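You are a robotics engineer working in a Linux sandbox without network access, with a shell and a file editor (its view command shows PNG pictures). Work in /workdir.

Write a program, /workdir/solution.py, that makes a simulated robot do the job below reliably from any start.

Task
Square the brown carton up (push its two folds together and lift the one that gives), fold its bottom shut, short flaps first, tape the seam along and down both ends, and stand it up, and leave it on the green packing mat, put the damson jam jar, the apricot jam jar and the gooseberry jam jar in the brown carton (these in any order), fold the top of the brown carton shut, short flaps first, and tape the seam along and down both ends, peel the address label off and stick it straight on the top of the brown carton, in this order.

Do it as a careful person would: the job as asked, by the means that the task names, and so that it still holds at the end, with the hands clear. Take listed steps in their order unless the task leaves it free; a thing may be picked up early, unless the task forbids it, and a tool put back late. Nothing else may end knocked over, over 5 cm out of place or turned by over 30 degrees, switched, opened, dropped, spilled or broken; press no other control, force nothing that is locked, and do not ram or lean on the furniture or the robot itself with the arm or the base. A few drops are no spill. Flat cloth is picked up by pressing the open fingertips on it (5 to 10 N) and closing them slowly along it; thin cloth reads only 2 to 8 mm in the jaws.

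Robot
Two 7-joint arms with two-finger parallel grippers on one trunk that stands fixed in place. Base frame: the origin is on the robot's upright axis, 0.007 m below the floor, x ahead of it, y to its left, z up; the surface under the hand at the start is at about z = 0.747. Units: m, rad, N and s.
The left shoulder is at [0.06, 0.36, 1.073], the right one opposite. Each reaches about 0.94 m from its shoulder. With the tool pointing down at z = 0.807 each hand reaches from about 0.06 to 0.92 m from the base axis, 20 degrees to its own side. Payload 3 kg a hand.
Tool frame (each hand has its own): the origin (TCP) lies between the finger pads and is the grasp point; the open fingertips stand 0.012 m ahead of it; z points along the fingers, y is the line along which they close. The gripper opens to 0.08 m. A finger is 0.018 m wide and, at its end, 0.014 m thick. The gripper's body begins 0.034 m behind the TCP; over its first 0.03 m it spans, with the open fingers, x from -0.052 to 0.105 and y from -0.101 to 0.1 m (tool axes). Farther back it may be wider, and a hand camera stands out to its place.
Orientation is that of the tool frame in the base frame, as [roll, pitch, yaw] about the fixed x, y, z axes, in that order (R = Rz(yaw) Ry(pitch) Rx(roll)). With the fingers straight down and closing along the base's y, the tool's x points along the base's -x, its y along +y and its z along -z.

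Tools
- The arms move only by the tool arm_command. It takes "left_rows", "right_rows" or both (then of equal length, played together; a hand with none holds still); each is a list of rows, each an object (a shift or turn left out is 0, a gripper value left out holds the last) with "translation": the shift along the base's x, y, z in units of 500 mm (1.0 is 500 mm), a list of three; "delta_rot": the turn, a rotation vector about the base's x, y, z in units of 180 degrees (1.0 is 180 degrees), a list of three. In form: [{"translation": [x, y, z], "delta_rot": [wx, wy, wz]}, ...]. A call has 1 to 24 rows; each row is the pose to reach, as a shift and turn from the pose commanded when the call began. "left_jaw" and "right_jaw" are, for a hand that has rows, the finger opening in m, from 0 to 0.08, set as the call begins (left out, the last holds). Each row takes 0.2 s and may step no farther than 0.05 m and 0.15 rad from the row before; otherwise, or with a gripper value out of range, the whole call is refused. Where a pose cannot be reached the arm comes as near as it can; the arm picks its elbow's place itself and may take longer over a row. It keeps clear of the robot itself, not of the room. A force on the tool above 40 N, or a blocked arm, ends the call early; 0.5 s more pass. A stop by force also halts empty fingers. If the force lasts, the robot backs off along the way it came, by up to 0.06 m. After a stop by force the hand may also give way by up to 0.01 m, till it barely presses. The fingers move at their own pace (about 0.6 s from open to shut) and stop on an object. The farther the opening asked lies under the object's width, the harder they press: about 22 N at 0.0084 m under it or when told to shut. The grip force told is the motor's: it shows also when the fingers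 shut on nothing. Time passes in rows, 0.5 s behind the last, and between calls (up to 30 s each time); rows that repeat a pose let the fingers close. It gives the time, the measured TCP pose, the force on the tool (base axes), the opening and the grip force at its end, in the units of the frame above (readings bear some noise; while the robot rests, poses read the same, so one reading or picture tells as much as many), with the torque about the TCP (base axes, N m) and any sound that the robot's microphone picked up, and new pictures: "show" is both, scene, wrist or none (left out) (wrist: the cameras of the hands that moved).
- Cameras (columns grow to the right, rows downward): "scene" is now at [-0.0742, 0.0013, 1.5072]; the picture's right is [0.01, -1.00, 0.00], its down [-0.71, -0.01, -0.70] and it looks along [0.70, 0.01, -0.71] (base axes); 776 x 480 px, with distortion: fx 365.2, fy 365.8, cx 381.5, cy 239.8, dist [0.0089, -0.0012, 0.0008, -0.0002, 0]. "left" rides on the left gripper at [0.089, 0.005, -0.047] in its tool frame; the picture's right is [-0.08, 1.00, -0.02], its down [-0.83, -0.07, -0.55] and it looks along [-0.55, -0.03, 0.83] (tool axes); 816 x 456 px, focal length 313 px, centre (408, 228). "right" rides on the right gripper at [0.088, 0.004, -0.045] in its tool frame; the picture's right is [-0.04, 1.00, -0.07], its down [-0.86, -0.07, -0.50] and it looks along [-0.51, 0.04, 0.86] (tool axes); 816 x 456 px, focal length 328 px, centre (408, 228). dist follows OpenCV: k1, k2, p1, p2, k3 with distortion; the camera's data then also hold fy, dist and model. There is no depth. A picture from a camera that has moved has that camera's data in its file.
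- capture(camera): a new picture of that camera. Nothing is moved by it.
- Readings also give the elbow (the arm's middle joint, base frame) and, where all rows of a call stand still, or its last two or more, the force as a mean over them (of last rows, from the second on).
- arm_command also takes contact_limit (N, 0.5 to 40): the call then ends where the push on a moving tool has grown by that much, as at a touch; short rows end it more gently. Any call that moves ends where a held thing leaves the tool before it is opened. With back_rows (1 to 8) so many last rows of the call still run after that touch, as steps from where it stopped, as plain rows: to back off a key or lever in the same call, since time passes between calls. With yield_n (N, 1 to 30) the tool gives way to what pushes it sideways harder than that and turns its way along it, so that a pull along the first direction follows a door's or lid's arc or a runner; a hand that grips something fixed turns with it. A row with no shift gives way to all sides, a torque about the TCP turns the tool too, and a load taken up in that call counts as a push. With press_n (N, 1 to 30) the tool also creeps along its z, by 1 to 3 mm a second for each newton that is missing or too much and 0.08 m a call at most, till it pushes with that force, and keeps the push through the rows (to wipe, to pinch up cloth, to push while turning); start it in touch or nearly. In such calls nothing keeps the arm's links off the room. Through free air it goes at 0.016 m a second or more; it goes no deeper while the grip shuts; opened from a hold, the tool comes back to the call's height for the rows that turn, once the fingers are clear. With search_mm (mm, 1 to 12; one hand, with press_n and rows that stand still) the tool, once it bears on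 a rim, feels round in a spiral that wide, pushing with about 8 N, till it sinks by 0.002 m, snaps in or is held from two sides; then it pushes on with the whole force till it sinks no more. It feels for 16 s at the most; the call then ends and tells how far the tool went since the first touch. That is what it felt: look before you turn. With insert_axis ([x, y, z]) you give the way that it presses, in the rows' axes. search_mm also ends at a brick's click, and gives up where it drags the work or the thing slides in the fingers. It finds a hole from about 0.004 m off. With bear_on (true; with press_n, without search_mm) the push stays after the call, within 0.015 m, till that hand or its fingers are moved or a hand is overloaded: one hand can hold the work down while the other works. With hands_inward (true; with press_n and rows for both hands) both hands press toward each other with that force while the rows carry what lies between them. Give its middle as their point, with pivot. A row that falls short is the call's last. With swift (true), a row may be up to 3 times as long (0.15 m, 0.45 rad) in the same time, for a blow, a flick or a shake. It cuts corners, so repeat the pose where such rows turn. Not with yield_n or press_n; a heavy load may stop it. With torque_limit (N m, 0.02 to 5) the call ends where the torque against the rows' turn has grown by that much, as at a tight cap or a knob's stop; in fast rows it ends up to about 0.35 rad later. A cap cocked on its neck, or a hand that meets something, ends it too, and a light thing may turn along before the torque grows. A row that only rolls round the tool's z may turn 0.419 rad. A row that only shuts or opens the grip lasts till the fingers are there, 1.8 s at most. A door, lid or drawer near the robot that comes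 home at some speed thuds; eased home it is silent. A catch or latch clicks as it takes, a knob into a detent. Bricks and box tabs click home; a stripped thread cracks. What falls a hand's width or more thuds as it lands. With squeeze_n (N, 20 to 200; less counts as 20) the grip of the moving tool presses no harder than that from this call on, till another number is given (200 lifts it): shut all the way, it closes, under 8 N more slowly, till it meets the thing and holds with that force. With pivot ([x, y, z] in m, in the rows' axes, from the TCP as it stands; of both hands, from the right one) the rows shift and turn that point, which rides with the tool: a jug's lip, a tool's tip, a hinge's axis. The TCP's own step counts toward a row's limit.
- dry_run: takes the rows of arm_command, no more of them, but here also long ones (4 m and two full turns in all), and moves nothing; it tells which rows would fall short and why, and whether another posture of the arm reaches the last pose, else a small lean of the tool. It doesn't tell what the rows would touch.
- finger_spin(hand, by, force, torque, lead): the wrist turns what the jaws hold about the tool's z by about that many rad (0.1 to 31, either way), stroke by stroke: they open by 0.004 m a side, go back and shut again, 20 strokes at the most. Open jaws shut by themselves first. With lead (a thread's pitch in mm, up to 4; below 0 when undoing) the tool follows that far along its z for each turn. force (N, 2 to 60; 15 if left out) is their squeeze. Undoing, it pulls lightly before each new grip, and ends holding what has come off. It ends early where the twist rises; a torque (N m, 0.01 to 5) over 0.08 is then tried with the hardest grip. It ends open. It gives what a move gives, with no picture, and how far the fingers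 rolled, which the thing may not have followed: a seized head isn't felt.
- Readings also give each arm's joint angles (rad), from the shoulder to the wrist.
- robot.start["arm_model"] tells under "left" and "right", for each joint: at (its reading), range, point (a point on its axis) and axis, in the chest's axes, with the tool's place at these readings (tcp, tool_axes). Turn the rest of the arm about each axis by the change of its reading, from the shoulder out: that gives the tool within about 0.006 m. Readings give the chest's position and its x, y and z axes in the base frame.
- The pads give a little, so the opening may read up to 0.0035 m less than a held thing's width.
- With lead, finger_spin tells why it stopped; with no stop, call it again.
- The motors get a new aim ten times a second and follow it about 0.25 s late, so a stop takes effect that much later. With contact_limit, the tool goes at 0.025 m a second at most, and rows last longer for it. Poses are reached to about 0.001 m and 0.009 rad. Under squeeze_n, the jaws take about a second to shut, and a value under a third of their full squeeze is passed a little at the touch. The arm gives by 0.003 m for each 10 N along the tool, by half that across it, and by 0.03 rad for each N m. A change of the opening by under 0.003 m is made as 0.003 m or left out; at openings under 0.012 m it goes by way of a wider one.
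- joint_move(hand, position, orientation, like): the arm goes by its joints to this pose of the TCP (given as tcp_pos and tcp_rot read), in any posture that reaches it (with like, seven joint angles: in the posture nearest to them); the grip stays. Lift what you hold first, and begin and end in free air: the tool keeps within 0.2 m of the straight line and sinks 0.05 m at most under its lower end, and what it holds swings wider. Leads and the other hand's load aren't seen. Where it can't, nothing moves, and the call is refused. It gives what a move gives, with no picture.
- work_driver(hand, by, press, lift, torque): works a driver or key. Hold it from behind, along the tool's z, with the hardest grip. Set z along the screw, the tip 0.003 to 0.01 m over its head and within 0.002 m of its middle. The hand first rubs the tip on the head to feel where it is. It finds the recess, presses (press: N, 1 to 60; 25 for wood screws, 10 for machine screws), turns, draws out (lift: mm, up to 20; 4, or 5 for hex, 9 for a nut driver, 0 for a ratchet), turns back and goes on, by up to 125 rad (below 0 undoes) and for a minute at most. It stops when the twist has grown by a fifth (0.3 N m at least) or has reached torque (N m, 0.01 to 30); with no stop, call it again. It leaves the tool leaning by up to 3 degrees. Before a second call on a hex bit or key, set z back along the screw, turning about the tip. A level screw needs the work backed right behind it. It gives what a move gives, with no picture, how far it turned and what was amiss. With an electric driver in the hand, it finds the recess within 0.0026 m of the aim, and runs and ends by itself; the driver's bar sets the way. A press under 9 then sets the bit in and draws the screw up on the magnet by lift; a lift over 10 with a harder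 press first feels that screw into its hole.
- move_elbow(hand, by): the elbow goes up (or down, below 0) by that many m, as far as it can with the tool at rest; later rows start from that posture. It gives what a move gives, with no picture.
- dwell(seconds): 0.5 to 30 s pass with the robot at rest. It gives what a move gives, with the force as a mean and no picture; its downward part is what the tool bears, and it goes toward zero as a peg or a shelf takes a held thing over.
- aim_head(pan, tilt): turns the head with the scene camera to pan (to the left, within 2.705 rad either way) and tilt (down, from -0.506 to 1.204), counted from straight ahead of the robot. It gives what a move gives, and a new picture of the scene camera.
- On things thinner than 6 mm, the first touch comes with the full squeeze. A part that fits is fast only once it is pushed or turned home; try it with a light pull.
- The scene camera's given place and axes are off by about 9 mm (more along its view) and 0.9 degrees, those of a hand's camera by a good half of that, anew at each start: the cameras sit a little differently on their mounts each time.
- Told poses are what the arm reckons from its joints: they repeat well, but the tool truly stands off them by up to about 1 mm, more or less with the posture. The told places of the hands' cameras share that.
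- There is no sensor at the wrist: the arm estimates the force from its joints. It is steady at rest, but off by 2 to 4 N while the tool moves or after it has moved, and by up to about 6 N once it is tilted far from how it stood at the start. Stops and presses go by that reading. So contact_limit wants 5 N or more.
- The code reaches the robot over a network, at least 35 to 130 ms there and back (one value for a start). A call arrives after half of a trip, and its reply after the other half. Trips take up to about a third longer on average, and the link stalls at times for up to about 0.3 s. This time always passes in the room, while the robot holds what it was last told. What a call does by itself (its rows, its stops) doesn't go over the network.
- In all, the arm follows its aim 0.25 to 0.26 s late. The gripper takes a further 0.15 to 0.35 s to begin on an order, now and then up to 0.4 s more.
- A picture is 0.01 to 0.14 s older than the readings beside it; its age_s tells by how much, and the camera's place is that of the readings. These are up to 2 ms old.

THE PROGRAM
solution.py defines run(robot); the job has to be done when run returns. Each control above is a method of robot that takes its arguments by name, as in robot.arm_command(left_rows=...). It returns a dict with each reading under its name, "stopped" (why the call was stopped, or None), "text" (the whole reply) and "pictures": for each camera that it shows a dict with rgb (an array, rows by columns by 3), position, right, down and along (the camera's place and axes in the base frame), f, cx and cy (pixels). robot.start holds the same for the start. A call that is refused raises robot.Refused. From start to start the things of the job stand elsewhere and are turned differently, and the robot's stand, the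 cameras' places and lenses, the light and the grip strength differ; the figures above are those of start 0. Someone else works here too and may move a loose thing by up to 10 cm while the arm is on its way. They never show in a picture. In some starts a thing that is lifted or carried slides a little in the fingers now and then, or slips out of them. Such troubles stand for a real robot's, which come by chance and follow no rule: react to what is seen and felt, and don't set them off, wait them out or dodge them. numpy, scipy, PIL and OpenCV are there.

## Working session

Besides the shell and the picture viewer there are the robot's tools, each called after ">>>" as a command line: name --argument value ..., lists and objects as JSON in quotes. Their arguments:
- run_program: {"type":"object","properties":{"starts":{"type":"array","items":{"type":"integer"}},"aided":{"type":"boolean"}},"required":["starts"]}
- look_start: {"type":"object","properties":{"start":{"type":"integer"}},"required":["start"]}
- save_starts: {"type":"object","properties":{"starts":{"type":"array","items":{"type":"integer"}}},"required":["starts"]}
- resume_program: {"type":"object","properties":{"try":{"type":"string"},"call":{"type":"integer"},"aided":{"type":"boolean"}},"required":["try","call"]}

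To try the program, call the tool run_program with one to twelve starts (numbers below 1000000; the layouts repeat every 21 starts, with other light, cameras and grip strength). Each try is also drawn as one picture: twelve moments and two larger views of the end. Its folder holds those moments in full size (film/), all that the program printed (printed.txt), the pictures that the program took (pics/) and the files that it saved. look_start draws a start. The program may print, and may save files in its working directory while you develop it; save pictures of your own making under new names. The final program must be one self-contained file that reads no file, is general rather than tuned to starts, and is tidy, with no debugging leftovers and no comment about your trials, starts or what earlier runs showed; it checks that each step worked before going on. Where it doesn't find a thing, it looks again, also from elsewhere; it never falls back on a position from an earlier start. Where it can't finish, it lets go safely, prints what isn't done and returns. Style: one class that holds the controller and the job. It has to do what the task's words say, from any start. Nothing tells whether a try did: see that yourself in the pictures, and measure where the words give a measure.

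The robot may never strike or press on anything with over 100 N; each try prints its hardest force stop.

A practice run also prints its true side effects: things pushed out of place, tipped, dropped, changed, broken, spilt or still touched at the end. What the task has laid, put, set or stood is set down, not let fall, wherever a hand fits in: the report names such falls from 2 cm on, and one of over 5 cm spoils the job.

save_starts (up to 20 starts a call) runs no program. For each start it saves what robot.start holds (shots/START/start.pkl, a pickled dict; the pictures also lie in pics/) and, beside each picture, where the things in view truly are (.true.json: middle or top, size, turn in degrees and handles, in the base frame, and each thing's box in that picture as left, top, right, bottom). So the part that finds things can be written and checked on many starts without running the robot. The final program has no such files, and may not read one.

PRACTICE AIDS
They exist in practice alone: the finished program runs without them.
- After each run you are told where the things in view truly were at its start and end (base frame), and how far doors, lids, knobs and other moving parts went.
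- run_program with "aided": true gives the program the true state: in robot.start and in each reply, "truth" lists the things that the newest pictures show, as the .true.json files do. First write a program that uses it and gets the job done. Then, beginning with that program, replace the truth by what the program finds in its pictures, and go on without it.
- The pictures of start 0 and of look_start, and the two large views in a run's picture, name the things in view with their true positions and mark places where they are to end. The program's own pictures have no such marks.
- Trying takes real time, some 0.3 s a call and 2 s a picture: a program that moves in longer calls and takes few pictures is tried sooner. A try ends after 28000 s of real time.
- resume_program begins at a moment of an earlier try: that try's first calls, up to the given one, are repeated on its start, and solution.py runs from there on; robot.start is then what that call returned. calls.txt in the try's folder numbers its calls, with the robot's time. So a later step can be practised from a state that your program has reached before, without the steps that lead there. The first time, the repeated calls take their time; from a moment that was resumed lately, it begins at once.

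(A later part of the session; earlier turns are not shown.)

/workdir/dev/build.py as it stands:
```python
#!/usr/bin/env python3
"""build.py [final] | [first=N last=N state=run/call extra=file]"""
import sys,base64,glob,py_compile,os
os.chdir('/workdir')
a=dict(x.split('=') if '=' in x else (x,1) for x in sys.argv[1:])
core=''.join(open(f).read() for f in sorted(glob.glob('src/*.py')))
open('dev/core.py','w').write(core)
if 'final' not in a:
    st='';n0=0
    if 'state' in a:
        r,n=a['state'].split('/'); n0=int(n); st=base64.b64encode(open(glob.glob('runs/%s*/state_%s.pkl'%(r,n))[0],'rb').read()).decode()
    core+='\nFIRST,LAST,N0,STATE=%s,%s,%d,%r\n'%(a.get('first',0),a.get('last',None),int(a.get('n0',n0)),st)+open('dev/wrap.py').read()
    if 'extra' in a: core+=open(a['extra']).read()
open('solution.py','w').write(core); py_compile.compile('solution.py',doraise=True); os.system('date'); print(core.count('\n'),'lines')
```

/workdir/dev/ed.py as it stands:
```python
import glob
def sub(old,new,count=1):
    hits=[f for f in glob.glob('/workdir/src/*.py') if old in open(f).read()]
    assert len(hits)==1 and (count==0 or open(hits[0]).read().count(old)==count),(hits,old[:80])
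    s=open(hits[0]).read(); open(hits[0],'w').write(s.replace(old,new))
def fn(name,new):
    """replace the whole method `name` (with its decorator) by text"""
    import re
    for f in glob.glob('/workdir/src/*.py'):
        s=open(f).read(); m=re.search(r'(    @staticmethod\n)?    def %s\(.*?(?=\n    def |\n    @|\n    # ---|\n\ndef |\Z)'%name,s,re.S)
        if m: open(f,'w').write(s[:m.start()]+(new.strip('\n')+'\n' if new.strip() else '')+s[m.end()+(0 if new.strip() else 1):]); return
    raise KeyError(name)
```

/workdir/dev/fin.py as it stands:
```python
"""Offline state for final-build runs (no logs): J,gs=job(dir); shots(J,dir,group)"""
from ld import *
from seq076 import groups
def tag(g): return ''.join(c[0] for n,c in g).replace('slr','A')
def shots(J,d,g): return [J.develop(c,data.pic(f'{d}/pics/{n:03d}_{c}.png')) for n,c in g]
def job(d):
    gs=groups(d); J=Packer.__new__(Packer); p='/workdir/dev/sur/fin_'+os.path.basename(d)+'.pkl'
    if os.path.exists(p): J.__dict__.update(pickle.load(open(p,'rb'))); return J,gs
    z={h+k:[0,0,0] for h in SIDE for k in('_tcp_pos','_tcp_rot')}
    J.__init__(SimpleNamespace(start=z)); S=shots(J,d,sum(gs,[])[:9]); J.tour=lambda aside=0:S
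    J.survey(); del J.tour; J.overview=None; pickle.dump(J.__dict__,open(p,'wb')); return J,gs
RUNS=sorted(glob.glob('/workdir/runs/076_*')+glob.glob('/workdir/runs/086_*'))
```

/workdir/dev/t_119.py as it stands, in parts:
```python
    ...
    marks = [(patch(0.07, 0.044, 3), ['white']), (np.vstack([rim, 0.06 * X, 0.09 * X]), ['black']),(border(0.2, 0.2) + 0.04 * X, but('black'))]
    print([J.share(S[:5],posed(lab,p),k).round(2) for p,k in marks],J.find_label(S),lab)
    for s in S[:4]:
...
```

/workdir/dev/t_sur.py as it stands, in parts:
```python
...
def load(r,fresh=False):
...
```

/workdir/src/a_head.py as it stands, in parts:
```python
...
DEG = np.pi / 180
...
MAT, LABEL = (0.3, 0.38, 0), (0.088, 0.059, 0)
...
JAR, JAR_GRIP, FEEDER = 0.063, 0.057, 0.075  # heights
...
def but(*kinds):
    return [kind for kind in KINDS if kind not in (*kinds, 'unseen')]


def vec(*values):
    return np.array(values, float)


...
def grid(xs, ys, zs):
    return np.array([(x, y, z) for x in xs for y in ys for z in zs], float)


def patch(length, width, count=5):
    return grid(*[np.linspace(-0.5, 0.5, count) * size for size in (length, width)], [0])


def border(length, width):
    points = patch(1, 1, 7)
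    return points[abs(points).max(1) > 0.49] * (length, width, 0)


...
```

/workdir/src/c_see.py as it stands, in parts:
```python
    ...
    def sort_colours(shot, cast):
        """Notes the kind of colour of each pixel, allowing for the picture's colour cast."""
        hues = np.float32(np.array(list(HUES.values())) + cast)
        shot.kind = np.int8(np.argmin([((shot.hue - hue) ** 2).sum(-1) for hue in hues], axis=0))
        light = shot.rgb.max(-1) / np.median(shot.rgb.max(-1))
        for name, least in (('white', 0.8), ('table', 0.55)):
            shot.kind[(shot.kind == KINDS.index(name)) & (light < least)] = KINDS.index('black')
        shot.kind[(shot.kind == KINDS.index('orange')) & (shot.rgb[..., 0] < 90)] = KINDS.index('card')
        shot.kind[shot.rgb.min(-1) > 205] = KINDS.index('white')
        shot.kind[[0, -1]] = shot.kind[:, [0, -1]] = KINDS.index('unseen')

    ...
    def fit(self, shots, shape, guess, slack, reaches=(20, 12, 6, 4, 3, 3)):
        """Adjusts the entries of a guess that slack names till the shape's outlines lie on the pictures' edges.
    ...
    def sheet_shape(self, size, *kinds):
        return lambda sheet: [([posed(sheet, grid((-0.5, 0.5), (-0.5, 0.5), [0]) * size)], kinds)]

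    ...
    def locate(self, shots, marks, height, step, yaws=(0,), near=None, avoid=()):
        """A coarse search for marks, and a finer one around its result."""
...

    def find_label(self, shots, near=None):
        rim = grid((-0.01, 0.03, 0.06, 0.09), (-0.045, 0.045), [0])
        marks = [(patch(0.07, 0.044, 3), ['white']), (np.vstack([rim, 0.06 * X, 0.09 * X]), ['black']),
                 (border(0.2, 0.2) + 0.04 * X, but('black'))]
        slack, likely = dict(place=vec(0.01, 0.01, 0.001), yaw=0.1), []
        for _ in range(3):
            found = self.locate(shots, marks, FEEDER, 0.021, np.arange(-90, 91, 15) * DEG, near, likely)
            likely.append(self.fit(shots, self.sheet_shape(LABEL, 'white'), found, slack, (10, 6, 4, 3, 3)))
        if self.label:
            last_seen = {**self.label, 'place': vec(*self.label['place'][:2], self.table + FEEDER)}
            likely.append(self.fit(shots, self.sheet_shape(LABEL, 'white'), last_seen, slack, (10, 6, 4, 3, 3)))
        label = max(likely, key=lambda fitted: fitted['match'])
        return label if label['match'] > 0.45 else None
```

View /workdir/pics/m.png

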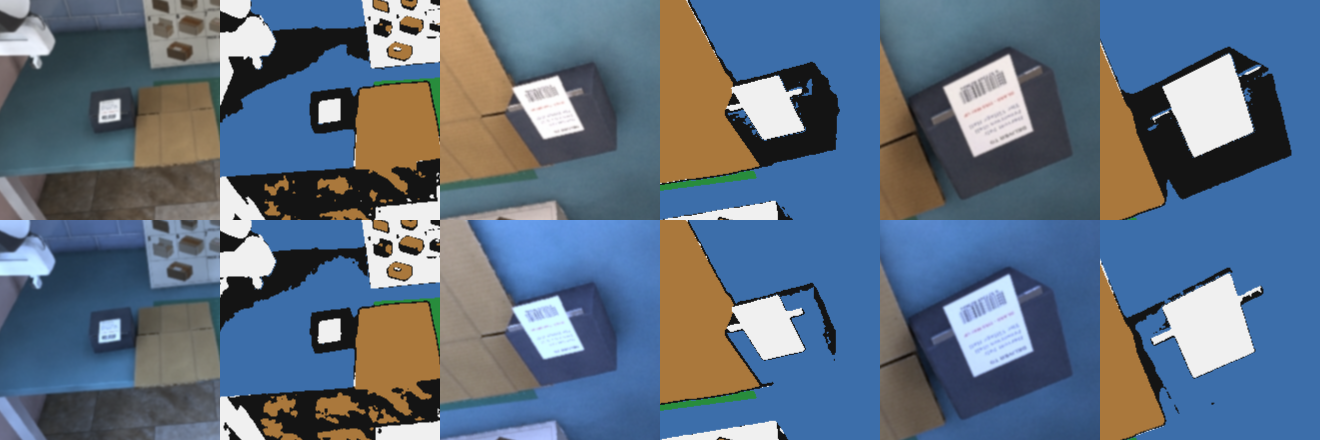

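```bash
cd /workdir/dev; export OMP_NUM_THREADS=1; python3 - <<'E'
import pickle,numpy as np
B=pickle.load(open('sur_new2.pkl','rb'))
for k in('label','gun','mat'): print(k,sorted((round(float(v[k]['score']),2),d[-3:]) for d,v in B.items())[:8])
print(sorted({round(float(np.degrees(v['label']['yaw']))/5)*5 for v in B.values()}))
from ed import *
sub("""        light = shot.rgb.max(-1) / np.median(shot.rgb.max(-1))
""","""        light = (shot.rgb * np.exp(np.float32([-cast[0], 0, cast[1]]))).max(-1)
        light /= np.median(light)
""")
fn('find_label','''
    def find_label(self, shots, near=None):
        """The label on its dark feeder, which in glare looks like the table."""
        rim = np.vstack([grid((-0.01, 0.03, 0.06, 0.09), (-0.045, 0.045), [0]), 0.06 * X, 0.09 * X])
        slack, likely = dict(place=vec(0.01, 0.01, 0.001), yaw=0.1), []
        for dark in 2 * (['black'], ['black', 'table']):
            marks = [(patch(0.07, 0.044, 3), ['white']), (rim, dark), (border(0.2, 0.2) + 0.04 * X, but('black'))]
            found = self.locate(shots, marks, FEEDER, 0.021, np.arange(-90, 91, 15) * DEG, near, likely)
            likely.append(self.fit(shots, self.sheet_shape(LABEL, 'white'), found, slack, (10, 6, 4, 3, 3)))
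        if self.label:
            last_seen = {**self.label, 'place': vec(*self.label['place'][:2], self.table + FEEDER)}
            likely.append(self.fit(shots, self.sheet_shape(LABEL, 'white'), last_seen, slack, (10, 6, 4, 3, 3)))
        label = max(likely, key=lambda fitted: fitted['match'])
        return label if label['match'] > 0.45 else None
''')
E
python3 t_119.py | cut -c1-220 | grep float
```

```text
label [(0.32, '154'), (0.41, '101'), (0.45, '145'), (0.47, '112'), (0.5, '149'), (0.53, '137'), (0.53, 't96'), (0.54, '113')]
gun [(0.23, '112'), (0.28, '113'), (0.29, '153'), (0.29, 't95'), (0.3, '157'), (0.31, '166'), (0.31, 't85'), (0.32, '172')]
mat [(0.37, '153'), (0.37, 't90'), (0.39, '132'), (0.4, '111'), (0.4, '162'), (0.43, '141'), (0.45, '148'), (0.46, '106')]
[-40, -35, -15, -10, -5, 0, 5, 10, 20, 25]
[np.float64(0.97), np.float64(0.82), np.float64(0.87)] {'place': array([0.648, 0.315, 0.824]), 'yaw': np.float64(0.21013581003198178), 'score': np.float64(0.7179197968532767), 'match': np.float64(0.9113924050632911)} {'p
[np.float64(0.97), np.float64(0.85), np.float64(0.87)] {'place': array([0.648, 0.315, 0.824]), 'yaw': np.float64(0.21142870481093715), 'score': np.float64(0.7179197968532767), 'match': np.float64(0.919831223628692)} {'pl
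```

```bash
cd /workdir/dev; export OMP_NUM_THREADS=1; ./build.py final; cp ../solution.py final_090.py; md5sum ../solution.py; awk 'length>125' ../solution.py | wc -l; nohup sh -c "python3 t_cast.py sur_new3.pkl > t1.txt 2>&1" >/dev/null 2>&1 &
```

```text
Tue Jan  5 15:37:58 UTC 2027
1417 lines
9d462fd537327ee87780424453381fb7  ../solution.py
0
```

>>> run_program --starts '[167,174,175,176,178,179,180,181,182,183,184,186]'

```text
start 167: the program ran to its end; ended at 1003 s after 565 calls; force stops 0; side effects: none; picture: runs/090_start167/film.png
truly, at the start (base frame, m): brown carton middle [0.687, 0.124, 0.747], turned -71.0 degrees; green packing mat top [0.731, 0.043, 0.746], turned -94.0 degrees; damson jam jar middle [0.584, -0.192, 0.776], turned -86.0 degrees; brown carton inside top [0.647, 0.111, 0.819], turned -71.0 degrees; apricot jam jar middle [0.726, -0.194, 0.776], turned 155.0 degrees; gooseberry jam jar middle [0.811, -0.208, 0.776], turned -66.0 degrees; address label middle [0.729, 0.313, 0.821], turned -81.0 degrees; red tape gun middle [0.701, -0.342, 0.775], turned -32.0 degrees; brown carton left bottom flap middle [0.601, 0.127, 0.754], turned to 0.0 degrees (shut 90.0, open 0.0); brown carton right bottom flap middle [0.666, -0.062, 0.75], turned to -0.0 degrees (shut 90.0, open 0.0); brown carton front bottom flap middle [0.607, 0.097, 0.747], turned to 0.0 degrees (shut 90.0, open 0.0); brown carton back bottom flap middle [0.652, -0.035, 0.756], turned to 0.0 degrees (shut 90.0, open 0.0); brown carton left wall middle [0.677, 0.153, 0.754], turned to 2.0 degrees (shut 90.0, open 0.0); label feeder middle [0.768, 0.319, 0.783], turned -81.0 degrees; brown carton left top flap middle [0.753, 0.178, 0.754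], turned to 0.0 degrees (shut 90.0, open 0.0); brown carton back wall middle [0.732, -0.008, 0.756], turned to 178.0 degrees (shut 90.0, open 0.0)
truly, at the end (base frame, m): brown carton middle [0.695, 0.025, 0.795], turned -4.0 degrees; green packing mat top [0.731, 0.043, 0.746], turned -94.0 degrees; address label middle [0.656, -0.009, 0.846], turned -94.0 degrees; brown carton back top flap middle [0.689, -0.083, 0.844], turned to 90.2 degrees (shut 90.0, open 0.0); brown carton front top flap middle [0.693, -0.01, 0.844], turned to 90.2 degrees (shut 90.0, open 0.0); red tape gun middle [0.702, -0.343, 0.775], turned -32.0 degrees; brown carton back wall middle [0.686, -0.118, 0.795], turned to 90.8 degrees (shut 90.0, open 0.0); brown carton left top flap middle [0.625, -0.041, 0.84], turned to 89.8 degrees (shut 90.0, open 0.0); label feeder middle [0.768, 0.319, 0.783], turned -81.0 degrees; brown carton right top flap middle [0.757, -0.052, 0.84], turned to 89.9 degrees (shut 90.0, open 0.0); brown carton left wall middle [0.589, -0.039, 0.795], turned to 89.2 degrees (shut 90.0, open 0.0); brown carton right wall middle [0.792, -0.054, 0.795], turned to 89.2 degrees (shut 90.0, open 0.0); leaflet middle [1.005, 0.082, 0.878], turned -81.0 degrees
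truly, parts that move: brown carton left bottom flap turns from 90 (shut) to 0 (open) degrees: 0 at the start, 0 to 149.7 on the way, 89.8 at the end; brown carton right bottom flap turns from 90 (shut) to 0 (open) degrees: -0 at the start, -0 to 153.5 on the way, 89.8 at the end; brown carton front bottom flap turns from 90 (shut) to 0 (open) degrees: 0 at the start, 0 to 90.4 on the way, 90.1 at the end; brown carton back bottom flap turns from 90 (shut) to 0 (open) degrees: 0 at the start, -0.1 to 90.5 on the way, 90.1 at the end; brown carton left wall turns from 90 (shut) to 0 (open) degrees: 2 at the start, 2 to 135 on the way, 89.2 at the end; brown carton left top flap turns from 90 (shut) to 0 (open) degrees: 0 at the start, -105.8 to 90.1 on the way, 89.8 at the end; brown carton back wall turns from 90 (shut) to 0 (open) degrees: 178 at the start, 45 to 178 on the way, 90.8 at the end; brown carton front top flap turns from 90 (shut) to 0 (open) degrees: 0 at the start, -101.9 to 90.3 on the way, 90.2 at the end
The carton is packed, taped and labelled.

start 174: the program ran to its end; ended at 962 s after 574 calls; force stops 0; side effects: none; picture: runs/090_start174/film.png
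truly, at the start (base frame, m): brown carton middle [0.746, -0.003, 0.743], turned -95.0 degrees; green packing mat top [0.725, -0.038, 0.741], turned -91.0 degrees; damson jam jar middle [0.557, -0.114, 0.772], turned 89.0 degrees; brown carton inside top [0.704, 0.001, 0.814], turned -95.0 degrees; apricot jam jar middle [0.664, -0.269, 0.772], turned -26.0 degrees; gooseberry jam jar middle [0.908, -0.211, 0.772], turned -105.0 degrees; address label middle [0.698, 0.215, 0.816], turned -95.0 degrees; brown carton right bottom flap middle [0.652, -0.166, 0.745], turned to -0.0 degrees (shut 90.0, open 0.0); brown carton back bottom flap middle [0.651, -0.135, 0.752], turned to 0.0 degrees (shut 90.0, open 0.0); label feeder middle [0.737, 0.211, 0.778], turned -95.0 degrees; brown carton left bottom flap middle [0.669, 0.034, 0.749], turned to 0.0 degrees (shut 90.0, open 0.0); brown carton back wall middle [0.734, -0.142, 0.752], turned to 178.0 degrees (shut 90.0, open 0.0); brown carton front bottom flap middle [0.662, 0.004, 0.743], turned to 0.0 degrees (shut 90.0, open 0.0); brown carton back top flap middle [0.818, -0.149, 0.752], turned to 0.0 degrees (shut 90.0, open 0.0); brown carton left wall middle [0.748, 0.027, 0.749], turned to 2.0 degrees (shut 90.0, open 0.0); red tape gun middle [0.815, -0.411, 0.77], turned 39.0 degrees
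truly, at the end (base frame, m): brown carton middle [0.7, 0.001, 0.791], turned -4.0 degrees; address label middle [0.661, -0.034, 0.841], turned -94.0 degrees; label feeder middle [0.737, 0.211, 0.778], turned -95.0 degrees; brown carton back top flap middle [0.693, -0.107, 0.839], turned to 90.2 degrees (shut 90.0, open 0.0); brown carton front top flap middle [0.698, -0.035, 0.839], turned to 90.2 degrees (shut 90.0, open 0.0); brown carton back wall middle [0.69, -0.143, 0.791], turned to 90.0 degrees (shut 90.0, open 0.0); brown carton left top flap middle [0.629, -0.066, 0.835], turned to 89.9 degrees (shut 90.0, open 0.0); brown carton right top flap middle [0.761, -0.076, 0.835], turned to 89.9 degrees (shut 90.0, open 0.0); red tape gun middle [0.817, -0.41, 0.77], turned 39.0 degrees; brown carton left wall middle [0.594, -0.064, 0.791], turned to 90.0 degrees (shut 90.0, open 0.0); brown carton right wall middle [0.797, -0.078, 0.791], turned to 90.0 degrees (shut 90.0, open 0.0)
truly, parts that move: brown carton right bottom flap turns from 90 (shut) to 0 (open) degrees: -0 at the start, -0 to 150.6 on the way, 89.8 at the end; brown carton back bottom flap turns from 90 (shut) to 0 (open) degrees: 0 at the start, -0.5 to 90.5 on the way, 90 at the end; brown carton left bottom flap turns from 90 (shut) to 0 (open) degrees: 0 at the start, 0 to 152.4 on the way, 89.8 at the end; brown carton back wall turns from 90 (shut) to 0 (open) degrees: 178 at the start, 45 to 178 on the way, 90 at the end; brown carton front bottom flap turns from 90 (shut) to 0 (open) degrees: 0 at the start, 0 to 90.5 on the way, 90.1 at the end; brown carton back top flap turns from 90 (shut) to 0 (open) degrees: 0 at the start, -103.9 to 90.3 on the way, 90.2 at the end; brown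 carton left wall turns from 90 (shut) to 0 (open) degrees: 2 at the start, 2 to 135 on the way, 90 at the end; brown carton left top flap turns from 90 (shut) to 0 (open) degrees: 0 at the start, -106.1 to 90 on the way, 89.9 at the end
The carton is packed, taped and labelled.

start 175: the program ran to its end; ended at 994 s after 574 calls; force stops 0; side effects: none; picture: runs/090_start175/film.png
truly, at the start (base frame, m): brown carton middle [0.674, 0.083, 0.748], turned -81.0 degrees; green packing mat top [0.766, 0.024, 0.746], turned -91.0 degrees; damson jam jar middle [0.598, -0.223, 0.777], turned -85.0 degrees; brown carton inside top [0.632, 0.077, 0.82], turned -81.0 degrees; apricot jam jar middle [0.692, -0.227, 0.777], turned -139.0 degrees; gooseberry jam jar middle [0.855, -0.209, 0.777], turned 2.0 degrees; address label middle [0.81, 0.343, 0.821], turned -81.0 degrees; brown carton right bottom flap middle [0.62, -0.097, 0.75], turned to -0.0 degrees (shut 90.0, open 0.0); brown carton back bottom flap middle [0.612, -0.068, 0.757], turned to 0.0 degrees (shut 90.0, open 0.0); brown carton back wall middle [0.695, -0.055, 0.757], turned to 178.0 degrees (shut 90.0, open 0.0); brown carton left bottom flap middle [0.59, 0.101, 0.754], turned to 0.0 degrees (shut 90.0, open 0.0); brown carton back top flap middle [0.778, -0.043, 0.757], turned to 0.0 degrees (shut 90.0, open 0.0); brown carton front bottom flap middle [0.591, 0.07, 0.748], turned to 0.0 degrees (shut 90.0, open 0.0); brown carton left wall middle [0.669, 0.113, 0.754], turned to 2.0 degrees (shut 90.0, open 0.0); red tape gun middle [0.886, -0.352, 0.775], turned 56.0 degrees; brown carton left top flap middle [0.748, 0.125, 0.754], turned to 0.0 degrees (shut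 90.0, open 0.0)
truly, at the end (base frame, m): brown carton middle [0.738, 0.005, 0.796], turned -8.0 degrees; green packing mat top [0.766, 0.024, 0.746], turned -91.0 degrees; address label middle [0.696, -0.028, 0.846], turned -99.0 degrees; brown carton back top flap middle [0.725, -0.102, 0.844], turned to 90.2 degrees (shut 90.0, open 0.0); brown carton front top flap middle [0.733, -0.031, 0.844], turned to 90.2 degrees (shut 90.0, open 0.0); brown carton back wall middle [0.72, -0.138, 0.796], turned to 90.8 degrees (shut 90.0, open 0.0); brown carton left top flap middle [0.663, -0.057, 0.84], turned to 89.9 degrees (shut 90.0, open 0.0); brown carton right top flap middle [0.794, -0.076, 0.84], turned to 89.9 degrees (shut 90.0, open 0.0); red tape gun middle [0.885, -0.352, 0.775], turned 56.0 degrees; brown carton left wall middle [0.628, -0.053, 0.796], turned to 89.2 degrees (shut 90.0, open 0.0); label feeder middle [0.849, 0.349, 0.784], turned -81.0 degrees; brown carton right wall middle [0.83, -0.08, 0.796], turned to 89.2 degrees (shut 90.0, open 0.0)
truly, parts that move: brown carton right bottom flap turns from 90 (shut) to 0 (open) degrees: -0 at the start, -0 to 151.8 on the way, 89.7 at the end; brown carton back bottom flap turns from 90 (shut) to 0 (open) degrees: 0 at the start, -0.4 to 90.4 on the way, 90 at the end; brown carton back wall turns from 90 (shut) to 0 (open) degrees: 178 at the start, 45 to 178 on the way, 90.8 at the end; brown carton left bottom flap turns from 90 (shut) to 0 (open) degrees: 0 at the start, 0 to 148.7 on the way, 89.7 at the end; brown carton back top flap turns from 90 (shut) to 0 (open) degrees: 0 at the start, -104.1 to 90.3 on the way, 90.2 at the end; brown carton front bottom flap turns from 90 (shut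) to 0 (open) degrees: 0 at the start, 0 to 90.4 on the way, 90 at the end; brown carton left wall turns from 90 (shut) to 0 (open) degrees: 2 at the start, 2 to 135 on the way, 89.2 at the end; brown carton left top flap turns from 90 (shut) to 0 (open) degrees: 0 at the start, -106.3 to 90 on the way, 89.9 at the end
The carton is packed, taped and labelled.

start 176: the program ran to its end; ended at 951 s after 581 calls; force stops 0; side effects: none; picture: runs/090_start176/film.png
truly, at the start (base frame, m): brown carton middle [0.704, 0.034, 0.732], turned -114.0 degrees; green packing mat top [0.702, -0.071, 0.73], turned -95.0 degrees; damson jam jar middle [0.834, -0.316, 0.762], turned 130.0 degrees; brown carton inside top [0.665, 0.051, 0.804], turned -114.0 degrees; apricot jam jar middle [0.629, -0.288, 0.762], turned 12.0 degrees; gooseberry jam jar middle [0.745, -0.276, 0.762], turned -61.0 degrees; address label middle [0.75, 0.24, 0.805], turned -65.0 degrees; brown carton left bottom flap middle [0.643, 0.093, 0.738], turned to 0.0 degrees (shut 90.0, open 0.0); brown carton front bottom flap middle [0.627, 0.067, 0.732], turned to 0.0 degrees (shut 90.0, open 0.0); brown carton left wall middle [0.716, 0.061, 0.738], turned to 2.0 degrees (shut 90.0, open 0.0); label feeder middle [0.786, 0.256, 0.768], turned -65.0 degrees; brown carton back bottom flap middle [0.571, -0.061, 0.741], turned to 0.0 degrees (shut 90.0, open 0.0); brown carton right bottom flap middle [0.562, -0.09, 0.734], turned to -0.0 degrees (shut 90.0, open 0.0); brown carton right wall middle [0.635, -0.122, 0.734], turned to 2.0 degrees (shut 90.0, open 0.0); brown carton left top flap middle [0.789, 0.029, 0.738], turned to 0.0 degrees (shut 90.0, open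 0.0); red tape gun middle [0.675, -0.482, 0.759], turned 6.0 degrees
truly, at the end (base frame, m): brown carton middle [0.672, 0.01, 0.78], turned -2.0 degrees; address label middle [0.634, -0.025, 0.83], turned -92.0 degrees; brown carton back top flap middle [0.67, -0.098, 0.828], turned to 90.2 degrees (shut 90.0, open 0.0); brown carton front top flap middle [0.671, -0.026, 0.828], turned to 90.2 degrees (shut 90.0, open 0.0); brown carton back wall middle [0.669, -0.134, 0.78], turned to 90.8 degrees (shut 90.0, open 0.0); label feeder middle [0.786, 0.256, 0.768], turned -65.0 degrees; brown carton left top flap middle [0.604, -0.059, 0.825], turned to 89.9 degrees (shut 90.0, open 0.0); brown carton right top flap middle [0.736, -0.065, 0.825], turned to 89.9 degrees (shut 90.0, open 0.0); red tape gun middle [0.678, -0.482, 0.759], turned 6.0 degrees; brown carton left wall middle [0.569, -0.058, 0.78], turned to 89.2 degrees (shut 90.0, open 0.0); brown carton right wall middle [0.772, -0.066, 0.78], turned to 89.2 degrees (shut 90.0, open 0.0)
truly, parts that move: brown carton left bottom flap turns from 90 (shut) to 0 (open) degrees: 0 at the start, 0 to 149.9 on the way, 89.7 at the end; brown carton front bottom flap turns from 90 (shut) to 0 (open) degrees: 0 at the start, 0 to 90.4 on the way, 90 at the end; brown carton left wall turns from 90 (shut) to 0 (open) degrees: 2 at the start, 2 to 135 on the way, 89.2 at the end; brown carton back bottom flap turns from 90 (shut) to 0 (open) degrees: 0 at the start, -0.4 to 90.4 on the way, 90 at the end; brown carton right bottom flap turns from 90 (shut) to 0 (open) degrees: -0 at the start, -0 to 152.3 on the way, 89.7 at the end; brown carton right wall turns from 90 (shut) to 0 (open) degrees: 2 at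 the start, 2 to 135 on the way, 89.2 at the end; brown carton left top flap turns from 90 (shut) to 0 (open) degrees: 0 at the start, -106 to 90 on the way, 89.9 at the end; brown carton right top flap turns from 90 (shut) to 0 (open) degrees: -0 at the start, -0 to 90 on the way, 89.9 at the end
The carton is packed, taped and labelled.

start 178: the program ran to its end; ended at 946 s after 558 calls; force stops 0; side effects: none; picture: runs/090_start178/film.png
truly, at the start (base frame, m): brown carton middle [0.697, -0.089, 0.743], turned -69.0 degrees; green packing mat top [0.73, -0.18, 0.741], turned -96.0 degrees; damson jam jar middle [0.579, -0.387, 0.774], turned -114.0 degrees; brown carton inside top [0.658, -0.104, 0.814], turned -69.0 degrees; apricot jam jar middle [0.553, -0.307, 0.774], turned 146.0 degrees; gooseberry jam jar middle [0.783, -0.447, 0.774], turned 98.0 degrees; address label middle [0.755, 0.119, 0.816], turned -104.0 degrees; label feeder middle [0.793, 0.11, 0.778], turned -104.0 degrees; brown carton left wall middle [0.686, -0.061, 0.749], turned to 2.0 degrees (shut 90.0, open 0.0); brown carton left top flap middle [0.761, -0.032, 0.749], turned to 0.0 degrees (shut 90.0, open 0.0); brown carton left bottom flap middle [0.611, -0.089, 0.749], turned to 0.0 degrees (shut 90.0, open 0.0); brown carton front top flap middle [0.775, -0.059, 0.743], turned to 0.0 degrees (shut 90.0, open 0.0); brown carton front bottom flap middle [0.619, -0.119, 0.743], turned to 0.0 degrees (shut 90.0, open 0.0); red tape gun middle [0.723, -0.586, 0.77], turned 36.0 degrees; brown carton right bottom flap middle [0.683, -0.276, 0.745], turned to -0.0 degrees (shut 90.0, open 0.0); brown carton back bottom flap middle [0.669, -0.25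, 0.752], turned to 0.0 degrees (shut 90.0, open 0.0)
truly, at the end (base frame, m): brown carton middle [0.703, -0.112, 0.791], turned -2.0 degrees; address label middle [0.667, -0.148, 0.841], turned -93.0 degrees; brown carton back top flap middle [0.701, -0.22, 0.839], turned to 90.2 degrees (shut 90.0, open 0.0); brown carton front top flap middle [0.701, -0.148, 0.839], turned to 90.2 degrees (shut 90.0, open 0.0); label feeder middle [0.793, 0.11, 0.778], turned -104.0 degrees; brown carton back wall middle [0.699, -0.256, 0.791], turned to 91.2 degrees (shut 90.0, open 0.0); brown carton left top flap middle [0.635, -0.181, 0.835], turned to 89.9 degrees (shut 90.0, open 0.0); red tape gun middle [0.725, -0.587, 0.77], turned 37.0 degrees; brown carton right top flap middle [0.767, -0.187, 0.835], turned to 89.9 degrees (shut 90.0, open 0.0); brown carton left wall middle [0.599, -0.18, 0.791], turned to 88.8 degrees (shut 90.0, open 0.0); brown carton right wall middle [0.803, -0.188, 0.791], turned to 88.8 degrees (shut 90.0, open 0.0)
truly, parts that move: brown carton left wall turns from 90 (shut) to 0 (open) degrees: 2 at the start, 2 to 135 on the way, 88.8 at the end; brown carton left top flap turns from 90 (shut) to 0 (open) degrees: 0 at the start, -105.1 to 90 on the way, 89.9 at the end; brown carton left bottom flap turns from 90 (shut) to 0 (open) degrees: 0 at the start, 0 to 155.3 on the way, 89.7 at the end; brown carton front top flap turns from 90 (shut) to 0 (open) degrees: 0 at the start, -102.5 to 90.3 on the way, 90.2 at the end; brown carton front bottom flap turns from 90 (shut) to 0 (open) degrees: 0 at the start, 0 to 90.5 on the way, 90 at the end; brown carton right bottom flap turns from 90 (shut) to 0 (open) degrees: -0 at the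 start, -0 to 147.3 on the way, 89.7 at the end; brown carton back bottom flap turns from 90 (shut) to 0 (open) degrees: 0 at the start, -0.6 to 90.5 on the way, 90 at the end; brown carton back wall turns from 90 (shut) to 0 (open) degrees: 178 at the start, 45 to 178 on the way, 91.2 at the end
The carton is packed, taped and labelled.

start 179: the program ran to its end; ended at 982 s after 595 calls; force stops 0; side effects: none; picture: runs/090_start179/film.png
truly, at the start (base frame, m): green packing mat top [0.732, -0.029, 0.737], turned -93.0 degrees; damson jam jar middle [0.572, -0.25, 0.769], turned 46.0 degrees; brown carton inside top [0.654, 0.064, 0.811], turned -99.0 degrees; apricot jam jar middle [0.682, -0.257, 0.769], turned -90.0 degrees; gooseberry jam jar middle [0.752, -0.269, 0.769], turned -86.0 degrees; address label middle [0.678, 0.269, 0.812], turned -93.0 degrees; brown carton left bottom flap middle [0.622, 0.1, 0.745], turned to 0.0 degrees (shut 90.0, open 0.0); brown carton right bottom flap middle [0.589, -0.097, 0.742], turned to -0.0 degrees (shut 90.0, open 0.0); brown carton front bottom flap middle [0.613, 0.071, 0.739], turned to 0.0 degrees (shut 90.0, open 0.0); label feeder middle [0.717, 0.267, 0.775], turned -93.0 degrees; brown carton back bottom flap middle [0.59, -0.067, 0.748], turned to 0.0 degrees (shut 90.0, open 0.0); brown carton left wall middle [0.701, 0.087, 0.745], turned to 2.0 degrees (shut 90.0, open 0.0); brown carton right wall middle [0.668, -0.111, 0.742], turned to 2.0 degrees (shut 90.0, open 0.0); brown carton back wall middle [0.673, -0.081, 0.748], turned to 178.0 degrees (shut 90.0, open 0.0)
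truly, at the end (base frame, m): brown carton middle [0.7, -0.004, 0.787], turned -4.0 degrees; green packing mat top [0.732, -0.029, 0.737], turned -93.0 degrees; address label middle [0.662, -0.039, 0.837], turned -93.0 degrees; brown carton back top flap middle [0.695, -0.112, 0.835], turned to 90.2 degrees (shut 90.0, open 0.0); brown carton front top flap middle [0.697, -0.039, 0.835], turned to 90.2 degrees (shut 90.0, open 0.0); label feeder middle [0.717, 0.267, 0.775], turned -93.0 degrees; brown carton back wall middle [0.693, -0.147, 0.787], turned to 91.2 degrees (shut 90.0, open 0.0); red tape gun middle [0.768, -0.396, 0.766], turned 0.0 degrees; brown carton left top flap middle [0.63, -0.071, 0.832], turned to 89.9 degrees (shut 90.0, open 0.0); brown carton right top flap middle [0.762, -0.08, 0.832], turned to 89.9 degrees (shut 90.0, open 0.0); brown carton left wall middle [0.595, -0.069, 0.787], turned to 88.8 degrees (shut 90.0, open 0.0); brown carton right wall middle [0.798, -0.082, 0.787], turned to 88.8 degrees (shut 90.0, open 0.0)
truly, parts that move: brown carton left bottom flap turns from 90 (shut) to 0 (open) degrees: 0 at the start, 0 to 150.6 on the way, 89.7 at the end; brown carton right bottom flap turns from 90 (shut) to 0 (open) degrees: -0 at the start, -0 to 149.6 on the way, 89.7 at the end; brown carton front bottom flap turns from 90 (shut) to 0 (open) degrees: 0 at the start, 0 to 90.4 on the way, 90 at the end; brown carton back bottom flap turns from 90 (shut) to 0 (open) degrees: 0 at the start, -0.2 to 90.4 on the way, 90 at the end; brown carton left wall turns from 90 (shut) to 0 (open) degrees: 2 at the start, 2 to 135 on the way, 88.8 at the end; brown carton right wall turns from 90 (shut) to 0 (open) degrees: 2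 at the start, 2 to 135 on the way, 88.8 at the end; brown carton back wall turns from 90 (shut) to 0 (open) degrees: 178 at the start, 45 to 178 on the way, 91.2 at the end; brown carton right top flap turns from 90 (shut) to 0 (open) degrees: -0 at the start, -0.2 to 90 on the way, 89.9 at the end
The carton is packed, taped and labelled.

start 180: the program ran to its end; ended at 974 s after 580 calls; force stops 0; side effects: none; picture: runs/090_start180/film.png
truly, at the start (base frame, m): brown carton middle [0.687, -0.117, 0.734], turned -68.0 degrees; green packing mat top [0.744, -0.14, 0.732], turned -95.0 degrees; damson jam jar middle [0.619, -0.431, 0.764], turned -97.0 degrees; brown carton inside top [0.648, -0.132, 0.806], turned -68.0 degrees; apricot jam jar middle [0.742, -0.388, 0.764], turned -30.0 degrees; gooseberry jam jar middle [0.871, -0.391, 0.764], turned 118.0 degrees; address label middle [0.646, 0.184, 0.807], turned -124.0 degrees; label feeder middle [0.679, 0.162, 0.77], turned -124.0 degrees; brown carton left wall middle [0.676, -0.089, 0.74], turned to 2.0 degrees (shut 90.0, open 0.0); brown carton left bottom flap middle [0.602, -0.118, 0.74], turned to 0.0 degrees (shut 90.0, open 0.0); brown carton left top flap middle [0.75, -0.059, 0.74], turned to 0.0 degrees (shut 90.0, open 0.0); brown carton back bottom flap middle [0.66, -0.278, 0.743], turned to 0.0 degrees (shut 90.0, open 0.0); brown carton front bottom flap middle [0.609, -0.147, 0.734], turned to 0.0 degrees (shut 90.0, open 0.0); brown carton right bottom flap middle [0.675, -0.304, 0.736], turned to -0.0 degrees (shut 90.0, open 0.0); brown carton front top flap middle [0.765, -0.086, 0.734], turned to 0.0 degrees (shut 90.0, open 0.0); brown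 carton back wall middle [0.738, -0.247, 0.743], turned to 178.0 degrees (shut 90.0, open 0.0)
truly, at the end (base frame, m): brown carton middle [0.716, -0.072, 0.782], turned -4.0 degrees; address label middle [0.676, -0.104, 0.832], turned -94.0 degrees; label feeder middle [0.679, 0.162, 0.77], turned -124.0 degrees; brown carton back top flap middle [0.704, -0.179, 0.83], turned to 90.2 degrees (shut 90.0, open 0.0); brown carton front top flap middle [0.714, -0.108, 0.83], turned to 90.2 degrees (shut 90.0, open 0.0); brown carton back wall middle [0.701, -0.215, 0.782], turned to 88.0 degrees (shut 90.0, open 0.0); brown carton left top flap middle [0.643, -0.14, 0.826], turned to 89.9 degrees (shut 90.0, open 0.0); brown carton right top flap middle [0.775, -0.147, 0.826], turned to 89.9 degrees (shut 90.0, open 0.0); red tape gun middle [0.818, -0.527, 0.761], turned 2.0 degrees; brown carton left wall middle [0.607, -0.137, 0.782], turned to 92.0 degrees (shut 90.0, open 0.0); brown carton right wall middle [0.81, -0.151, 0.782], turned to 92.0 degrees (shut 90.0, open 0.0)
truly, parts that move: brown carton left wall turns from 90 (shut) to 0 (open) degrees: 2 at the start, 2 to 135 on the way, 92 at the end; brown carton left bottom flap turns from 90 (shut) to 0 (open) degrees: 0 at the start, 0 to 151.5 on the way, 89.7 at the end; brown carton left top flap turns from 90 (shut) to 0 (open) degrees: 0 at the start, -105.4 to 90.2 on the way, 89.9 at the end; brown carton back bottom flap turns from 90 (shut) to 0 (open) degrees: 0 at the start, -0.6 to 90.5 on the way, 90 at the end; brown carton front bottom flap turns from 90 (shut) to 0 (open) degrees: 0 at the start, 0 to 90.4 on the way, 90 at the end; brown carton right bottom flap turns from 90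 (shut) to 0 (open) degrees: -0 at the start, -0 to 152.7 on the way, 89.7 at the end; brown carton front top flap turns from 90 (shut) to 0 (open) degrees: 0 at the start, -103 to 90.3 on the way, 90.2 at the end; brown carton back wall turns from 90 (shut) to 0 (open) degrees: 178 at the start, 45 to 178 on the way, 88 at the end
The carton is packed, taped and labelled.

start 181: the program ran to its end; ended at 1029 s after 603 calls; force stops 0; side effects: none; picture: runs/090_start181/film.png
truly, at the start (base frame, m): brown carton middle [0.692, 0.072, 0.743], turned -82.0 degrees; green packing mat top [0.759, -0.04, 0.741], turned -83.0 degrees; damson jam jar middle [0.62, -0.248, 0.774], turned -72.0 degrees; brown carton inside top [0.65, 0.066, 0.815], turned -82.0 degrees; apricot jam jar middle [0.717, -0.283, 0.774], turned -155.0 degrees; gooseberry jam jar middle [0.797, -0.26, 0.774], turned -98.0 degrees; address label middle [0.657, 0.245, 0.816], turned -83.0 degrees; label feeder middle [0.696, 0.25, 0.779], turned -83.0 degrees; brown carton left bottom flap middle [0.609, 0.091, 0.749], turned to 0.0 degrees (shut 90.0, open 0.0); brown carton left wall middle [0.688, 0.102, 0.749], turned to 2.0 degrees (shut 90.0, open 0.0); brown carton right bottom flap middle [0.637, -0.108, 0.745], turned to -0.0 degrees (shut 90.0, open 0.0); brown carton front bottom flap middle [0.609, 0.06, 0.743], turned to 0.0 degrees (shut 90.0, open 0.0); brown carton left top flap middle [0.767, 0.113, 0.749], turned to 0.0 degrees (shut 90.0, open 0.0); brown carton back bottom flap middle [0.629, -0.078, 0.752], turned to 0.0 degrees (shut 90.0, open 0.0); brown carton right wall middle [0.716, -0.096, 0.745], turned to 2.0 degrees (shut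 90.0, open 0.0); brown carton front top flap middle [0.775, 0.084, 0.743], turned to 0.0 degrees (shut 90.0, open 0.0)
truly, at the end (base frame, m): brown carton middle [0.74, -0.022, 0.791], turned -7.0 degrees; green packing mat top [0.759, -0.04, 0.741], turned -83.0 degrees; address label middle [0.7, -0.054, 0.841], turned -96.0 degrees; brown carton back top flap middle [0.728, -0.129, 0.839], turned to 90.2 degrees (shut 90.0, open 0.0); brown carton front top flap middle [0.736, -0.057, 0.839], turned to 90.2 degrees (shut 90.0, open 0.0); label feeder middle [0.696, 0.25, 0.779], turned -83.0 degrees; brown carton back wall middle [0.724, -0.165, 0.791], turned to 90.6 degrees (shut 90.0, open 0.0); brown carton left top flap middle [0.666, -0.085, 0.835], turned to 89.9 degrees (shut 90.0, open 0.0); brown carton right top flap middle [0.798, -0.101, 0.835], turned to 89.9 degrees (shut 90.0, open 0.0); red tape gun middle [0.85, -0.416, 0.77], turned 63.0 degrees; brown carton left wall middle [0.631, -0.081, 0.791], turned to 89.4 degrees (shut 90.0, open 0.0); brown carton right wall middle [0.833, -0.105, 0.791], turned to 89.4 degrees (shut 90.0, open 0.0)
truly, parts that move: brown carton left bottom flap turns from 90 (shut) to 0 (open) degrees: 0 at the start, 0 to 147.7 on the way, 89.7 at the end; brown carton left wall turns from 90 (shut) to 0 (open) degrees: 2 at the start, 2 to 135 on the way, 89.4 at the end; brown carton right bottom flap turns from 90 (shut) to 0 (open) degrees: -0 at the start, -0 to 153.5 on the way, 89.7 at the end; brown carton front bottom flap turns from 90 (shut) to 0 (open) degrees: 0 at the start, 0 to 90.5 on the way, 90 at the end; brown carton left top flap turns from 90 (shut) to 0 (open) degrees: 0 at the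 start, -105.8 to 90.2 on the way, 89.9 at the end; brown carton back bottom flap turns from 90 (shut) to 0 (open) degrees: 0 at the start, -0.1 to 90.5 on the way, 90 at the end; brown carton right wall turns from 90 (shut) to 0 (open) degrees: 2 at the start, 2 to 135 on the way, 89.4 at the end; brown carton front top flap turns from 90 (shut) to 0 (open) degrees: 0 at the start, -102.6 to 90.3 on the way, 90.2 at the end
The carton is packed, taped and labelled.

start 182: the program ran to its end; ended at 1046 s after 600 calls; force stops 0; side effects: none; picture: runs/090_start182/film.png
truly, at the start (base frame, m): green packing mat top [0.742, 0.028, 0.747], turned -84.0 degrees; damson jam jar middle [0.662, -0.191, 0.779], turned -125.0 degrees; brown carton inside top [0.743, 0.186, 0.821], turned -172.0 degrees; apricot jam jar middle [0.66, -0.336, 0.779], turned 88.0 degrees; gooseberry jam jar middle [0.853, -0.18, 0.779], turned -105.0 degrees; address label middle [0.648, 0.315, 0.822], turned -78.0 degrees; label feeder middle [0.687, 0.324, 0.785], turned -78.0 degrees; brown carton back bottom flap middle [0.598, 0.207, 0.758], turned to 0.0 degrees (shut 90.0, open 0.0); brown carton right bottom flap middle [0.569, 0.199, 0.751], turned to -0.0 degrees (shut 90.0, open 0.0); brown carton back wall middle [0.61, 0.125, 0.758], turned to 178.0 degrees (shut 90.0, open 0.0); brown carton right wall middle [0.58, 0.12, 0.751], turned to 2.0 degrees (shut 90.0, open 0.0); brown carton front bottom flap middle [0.737, 0.227, 0.749], turned to 0.0 degrees (shut 90.0, open 0.0); brown carton left bottom flap middle [0.767, 0.228, 0.755], turned to 0.0 degrees (shut 90.0, open 0.0); brown carton left wall middle [0.778, 0.149, 0.755], turned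 to 2.0 degrees (shut 90.0, open 0.0); brown carton back top flap middle [0.622, 0.042, 0.758], turned to 0.0 degrees (shut 90.0, open 0.0); brown carton right top flap middle [0.592, 0.041, 0.751], turned to -0.0 degrees (shut 90.0, open 0.0)
truly, at the end (base frame, m): brown carton middle [0.727, 0.004, 0.797], turned -7.0 degrees; green packing mat top [0.742, 0.028, 0.747], turned -84.0 degrees; address label middle [0.688, -0.028, 0.847], turned -96.0 degrees; brown carton back top flap middle [0.717, -0.103, 0.845], turned to 90.2 degrees (shut 90.0, open 0.0); brown carton front top flap middle [0.723, -0.031, 0.845], turned to 90.2 degrees (shut 90.0, open 0.0); brown carton back wall middle [0.713, -0.139, 0.797], turned to 91.1 degrees (shut 90.0, open 0.0); label feeder middle [0.687, 0.324, 0.785], turned -78.0 degrees; brown carton left top flap middle [0.654, -0.059, 0.841], turned to 89.9 degrees (shut 90.0, open 0.0); brown carton right top flap middle [0.785, -0.076, 0.841], turned to 89.9 degrees (shut 90.0, open 0.0); red tape gun middle [0.862, -0.363, 0.776], turned 3.0 degrees; brown carton left wall middle [0.619, -0.056, 0.797], turned to 88.9 degrees (shut 90.0, open 0.0); brown carton right wall middle [0.821, -0.079, 0.797], turned to 88.9 degrees (shut 90.0, open 0.0)
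truly, parts that move: brown carton back bottom flap turns from 90 (shut) to 0 (open) degrees: 0 at the start, -0.4 to 90.5 on the way, 90 at the end; brown carton right bottom flap turns from 90 (shut) to 0 (open) degrees: -0 at the start, -0 to 153.6 on the way, 89.7 at the end; brown carton back wall turns from 90 (shut) to 0 (open) degrees: 178 at the start, 45 to 178 on the way, 91.1 at the end; brown carton right wall turns from 90 (shut) to 0 (open) degrees: 2 at the start, 2 to 135 on the way, 88.9 at the end; brown carton front bottom flap turns from 90 (shut) to 0 (open) degrees: 0 at the start, 0 to 90.4 on the way, 90 at the end; brown carton left bottom flap turns from 90 (shut) to 0 (open) degrees: 0 at the start, 0 to 148.8 on the way, 89.7 at the end; brown carton left wall turns from 90 (shut) to 0 (open) degrees: 2 at the start, 2 to 135 on the way, 88.9 at the end; brown carton back top flap turns from 90 (shut) to 0 (open) degrees: 0 at the start, -103.9 to 90.3 on the way, 90.2 at the end
The carton is packed, taped and labelled.

start 183: the program ran to its end; ended at 948 s after 575 calls; force stops 0; side effects: none; picture: runs/090_start183/film.png
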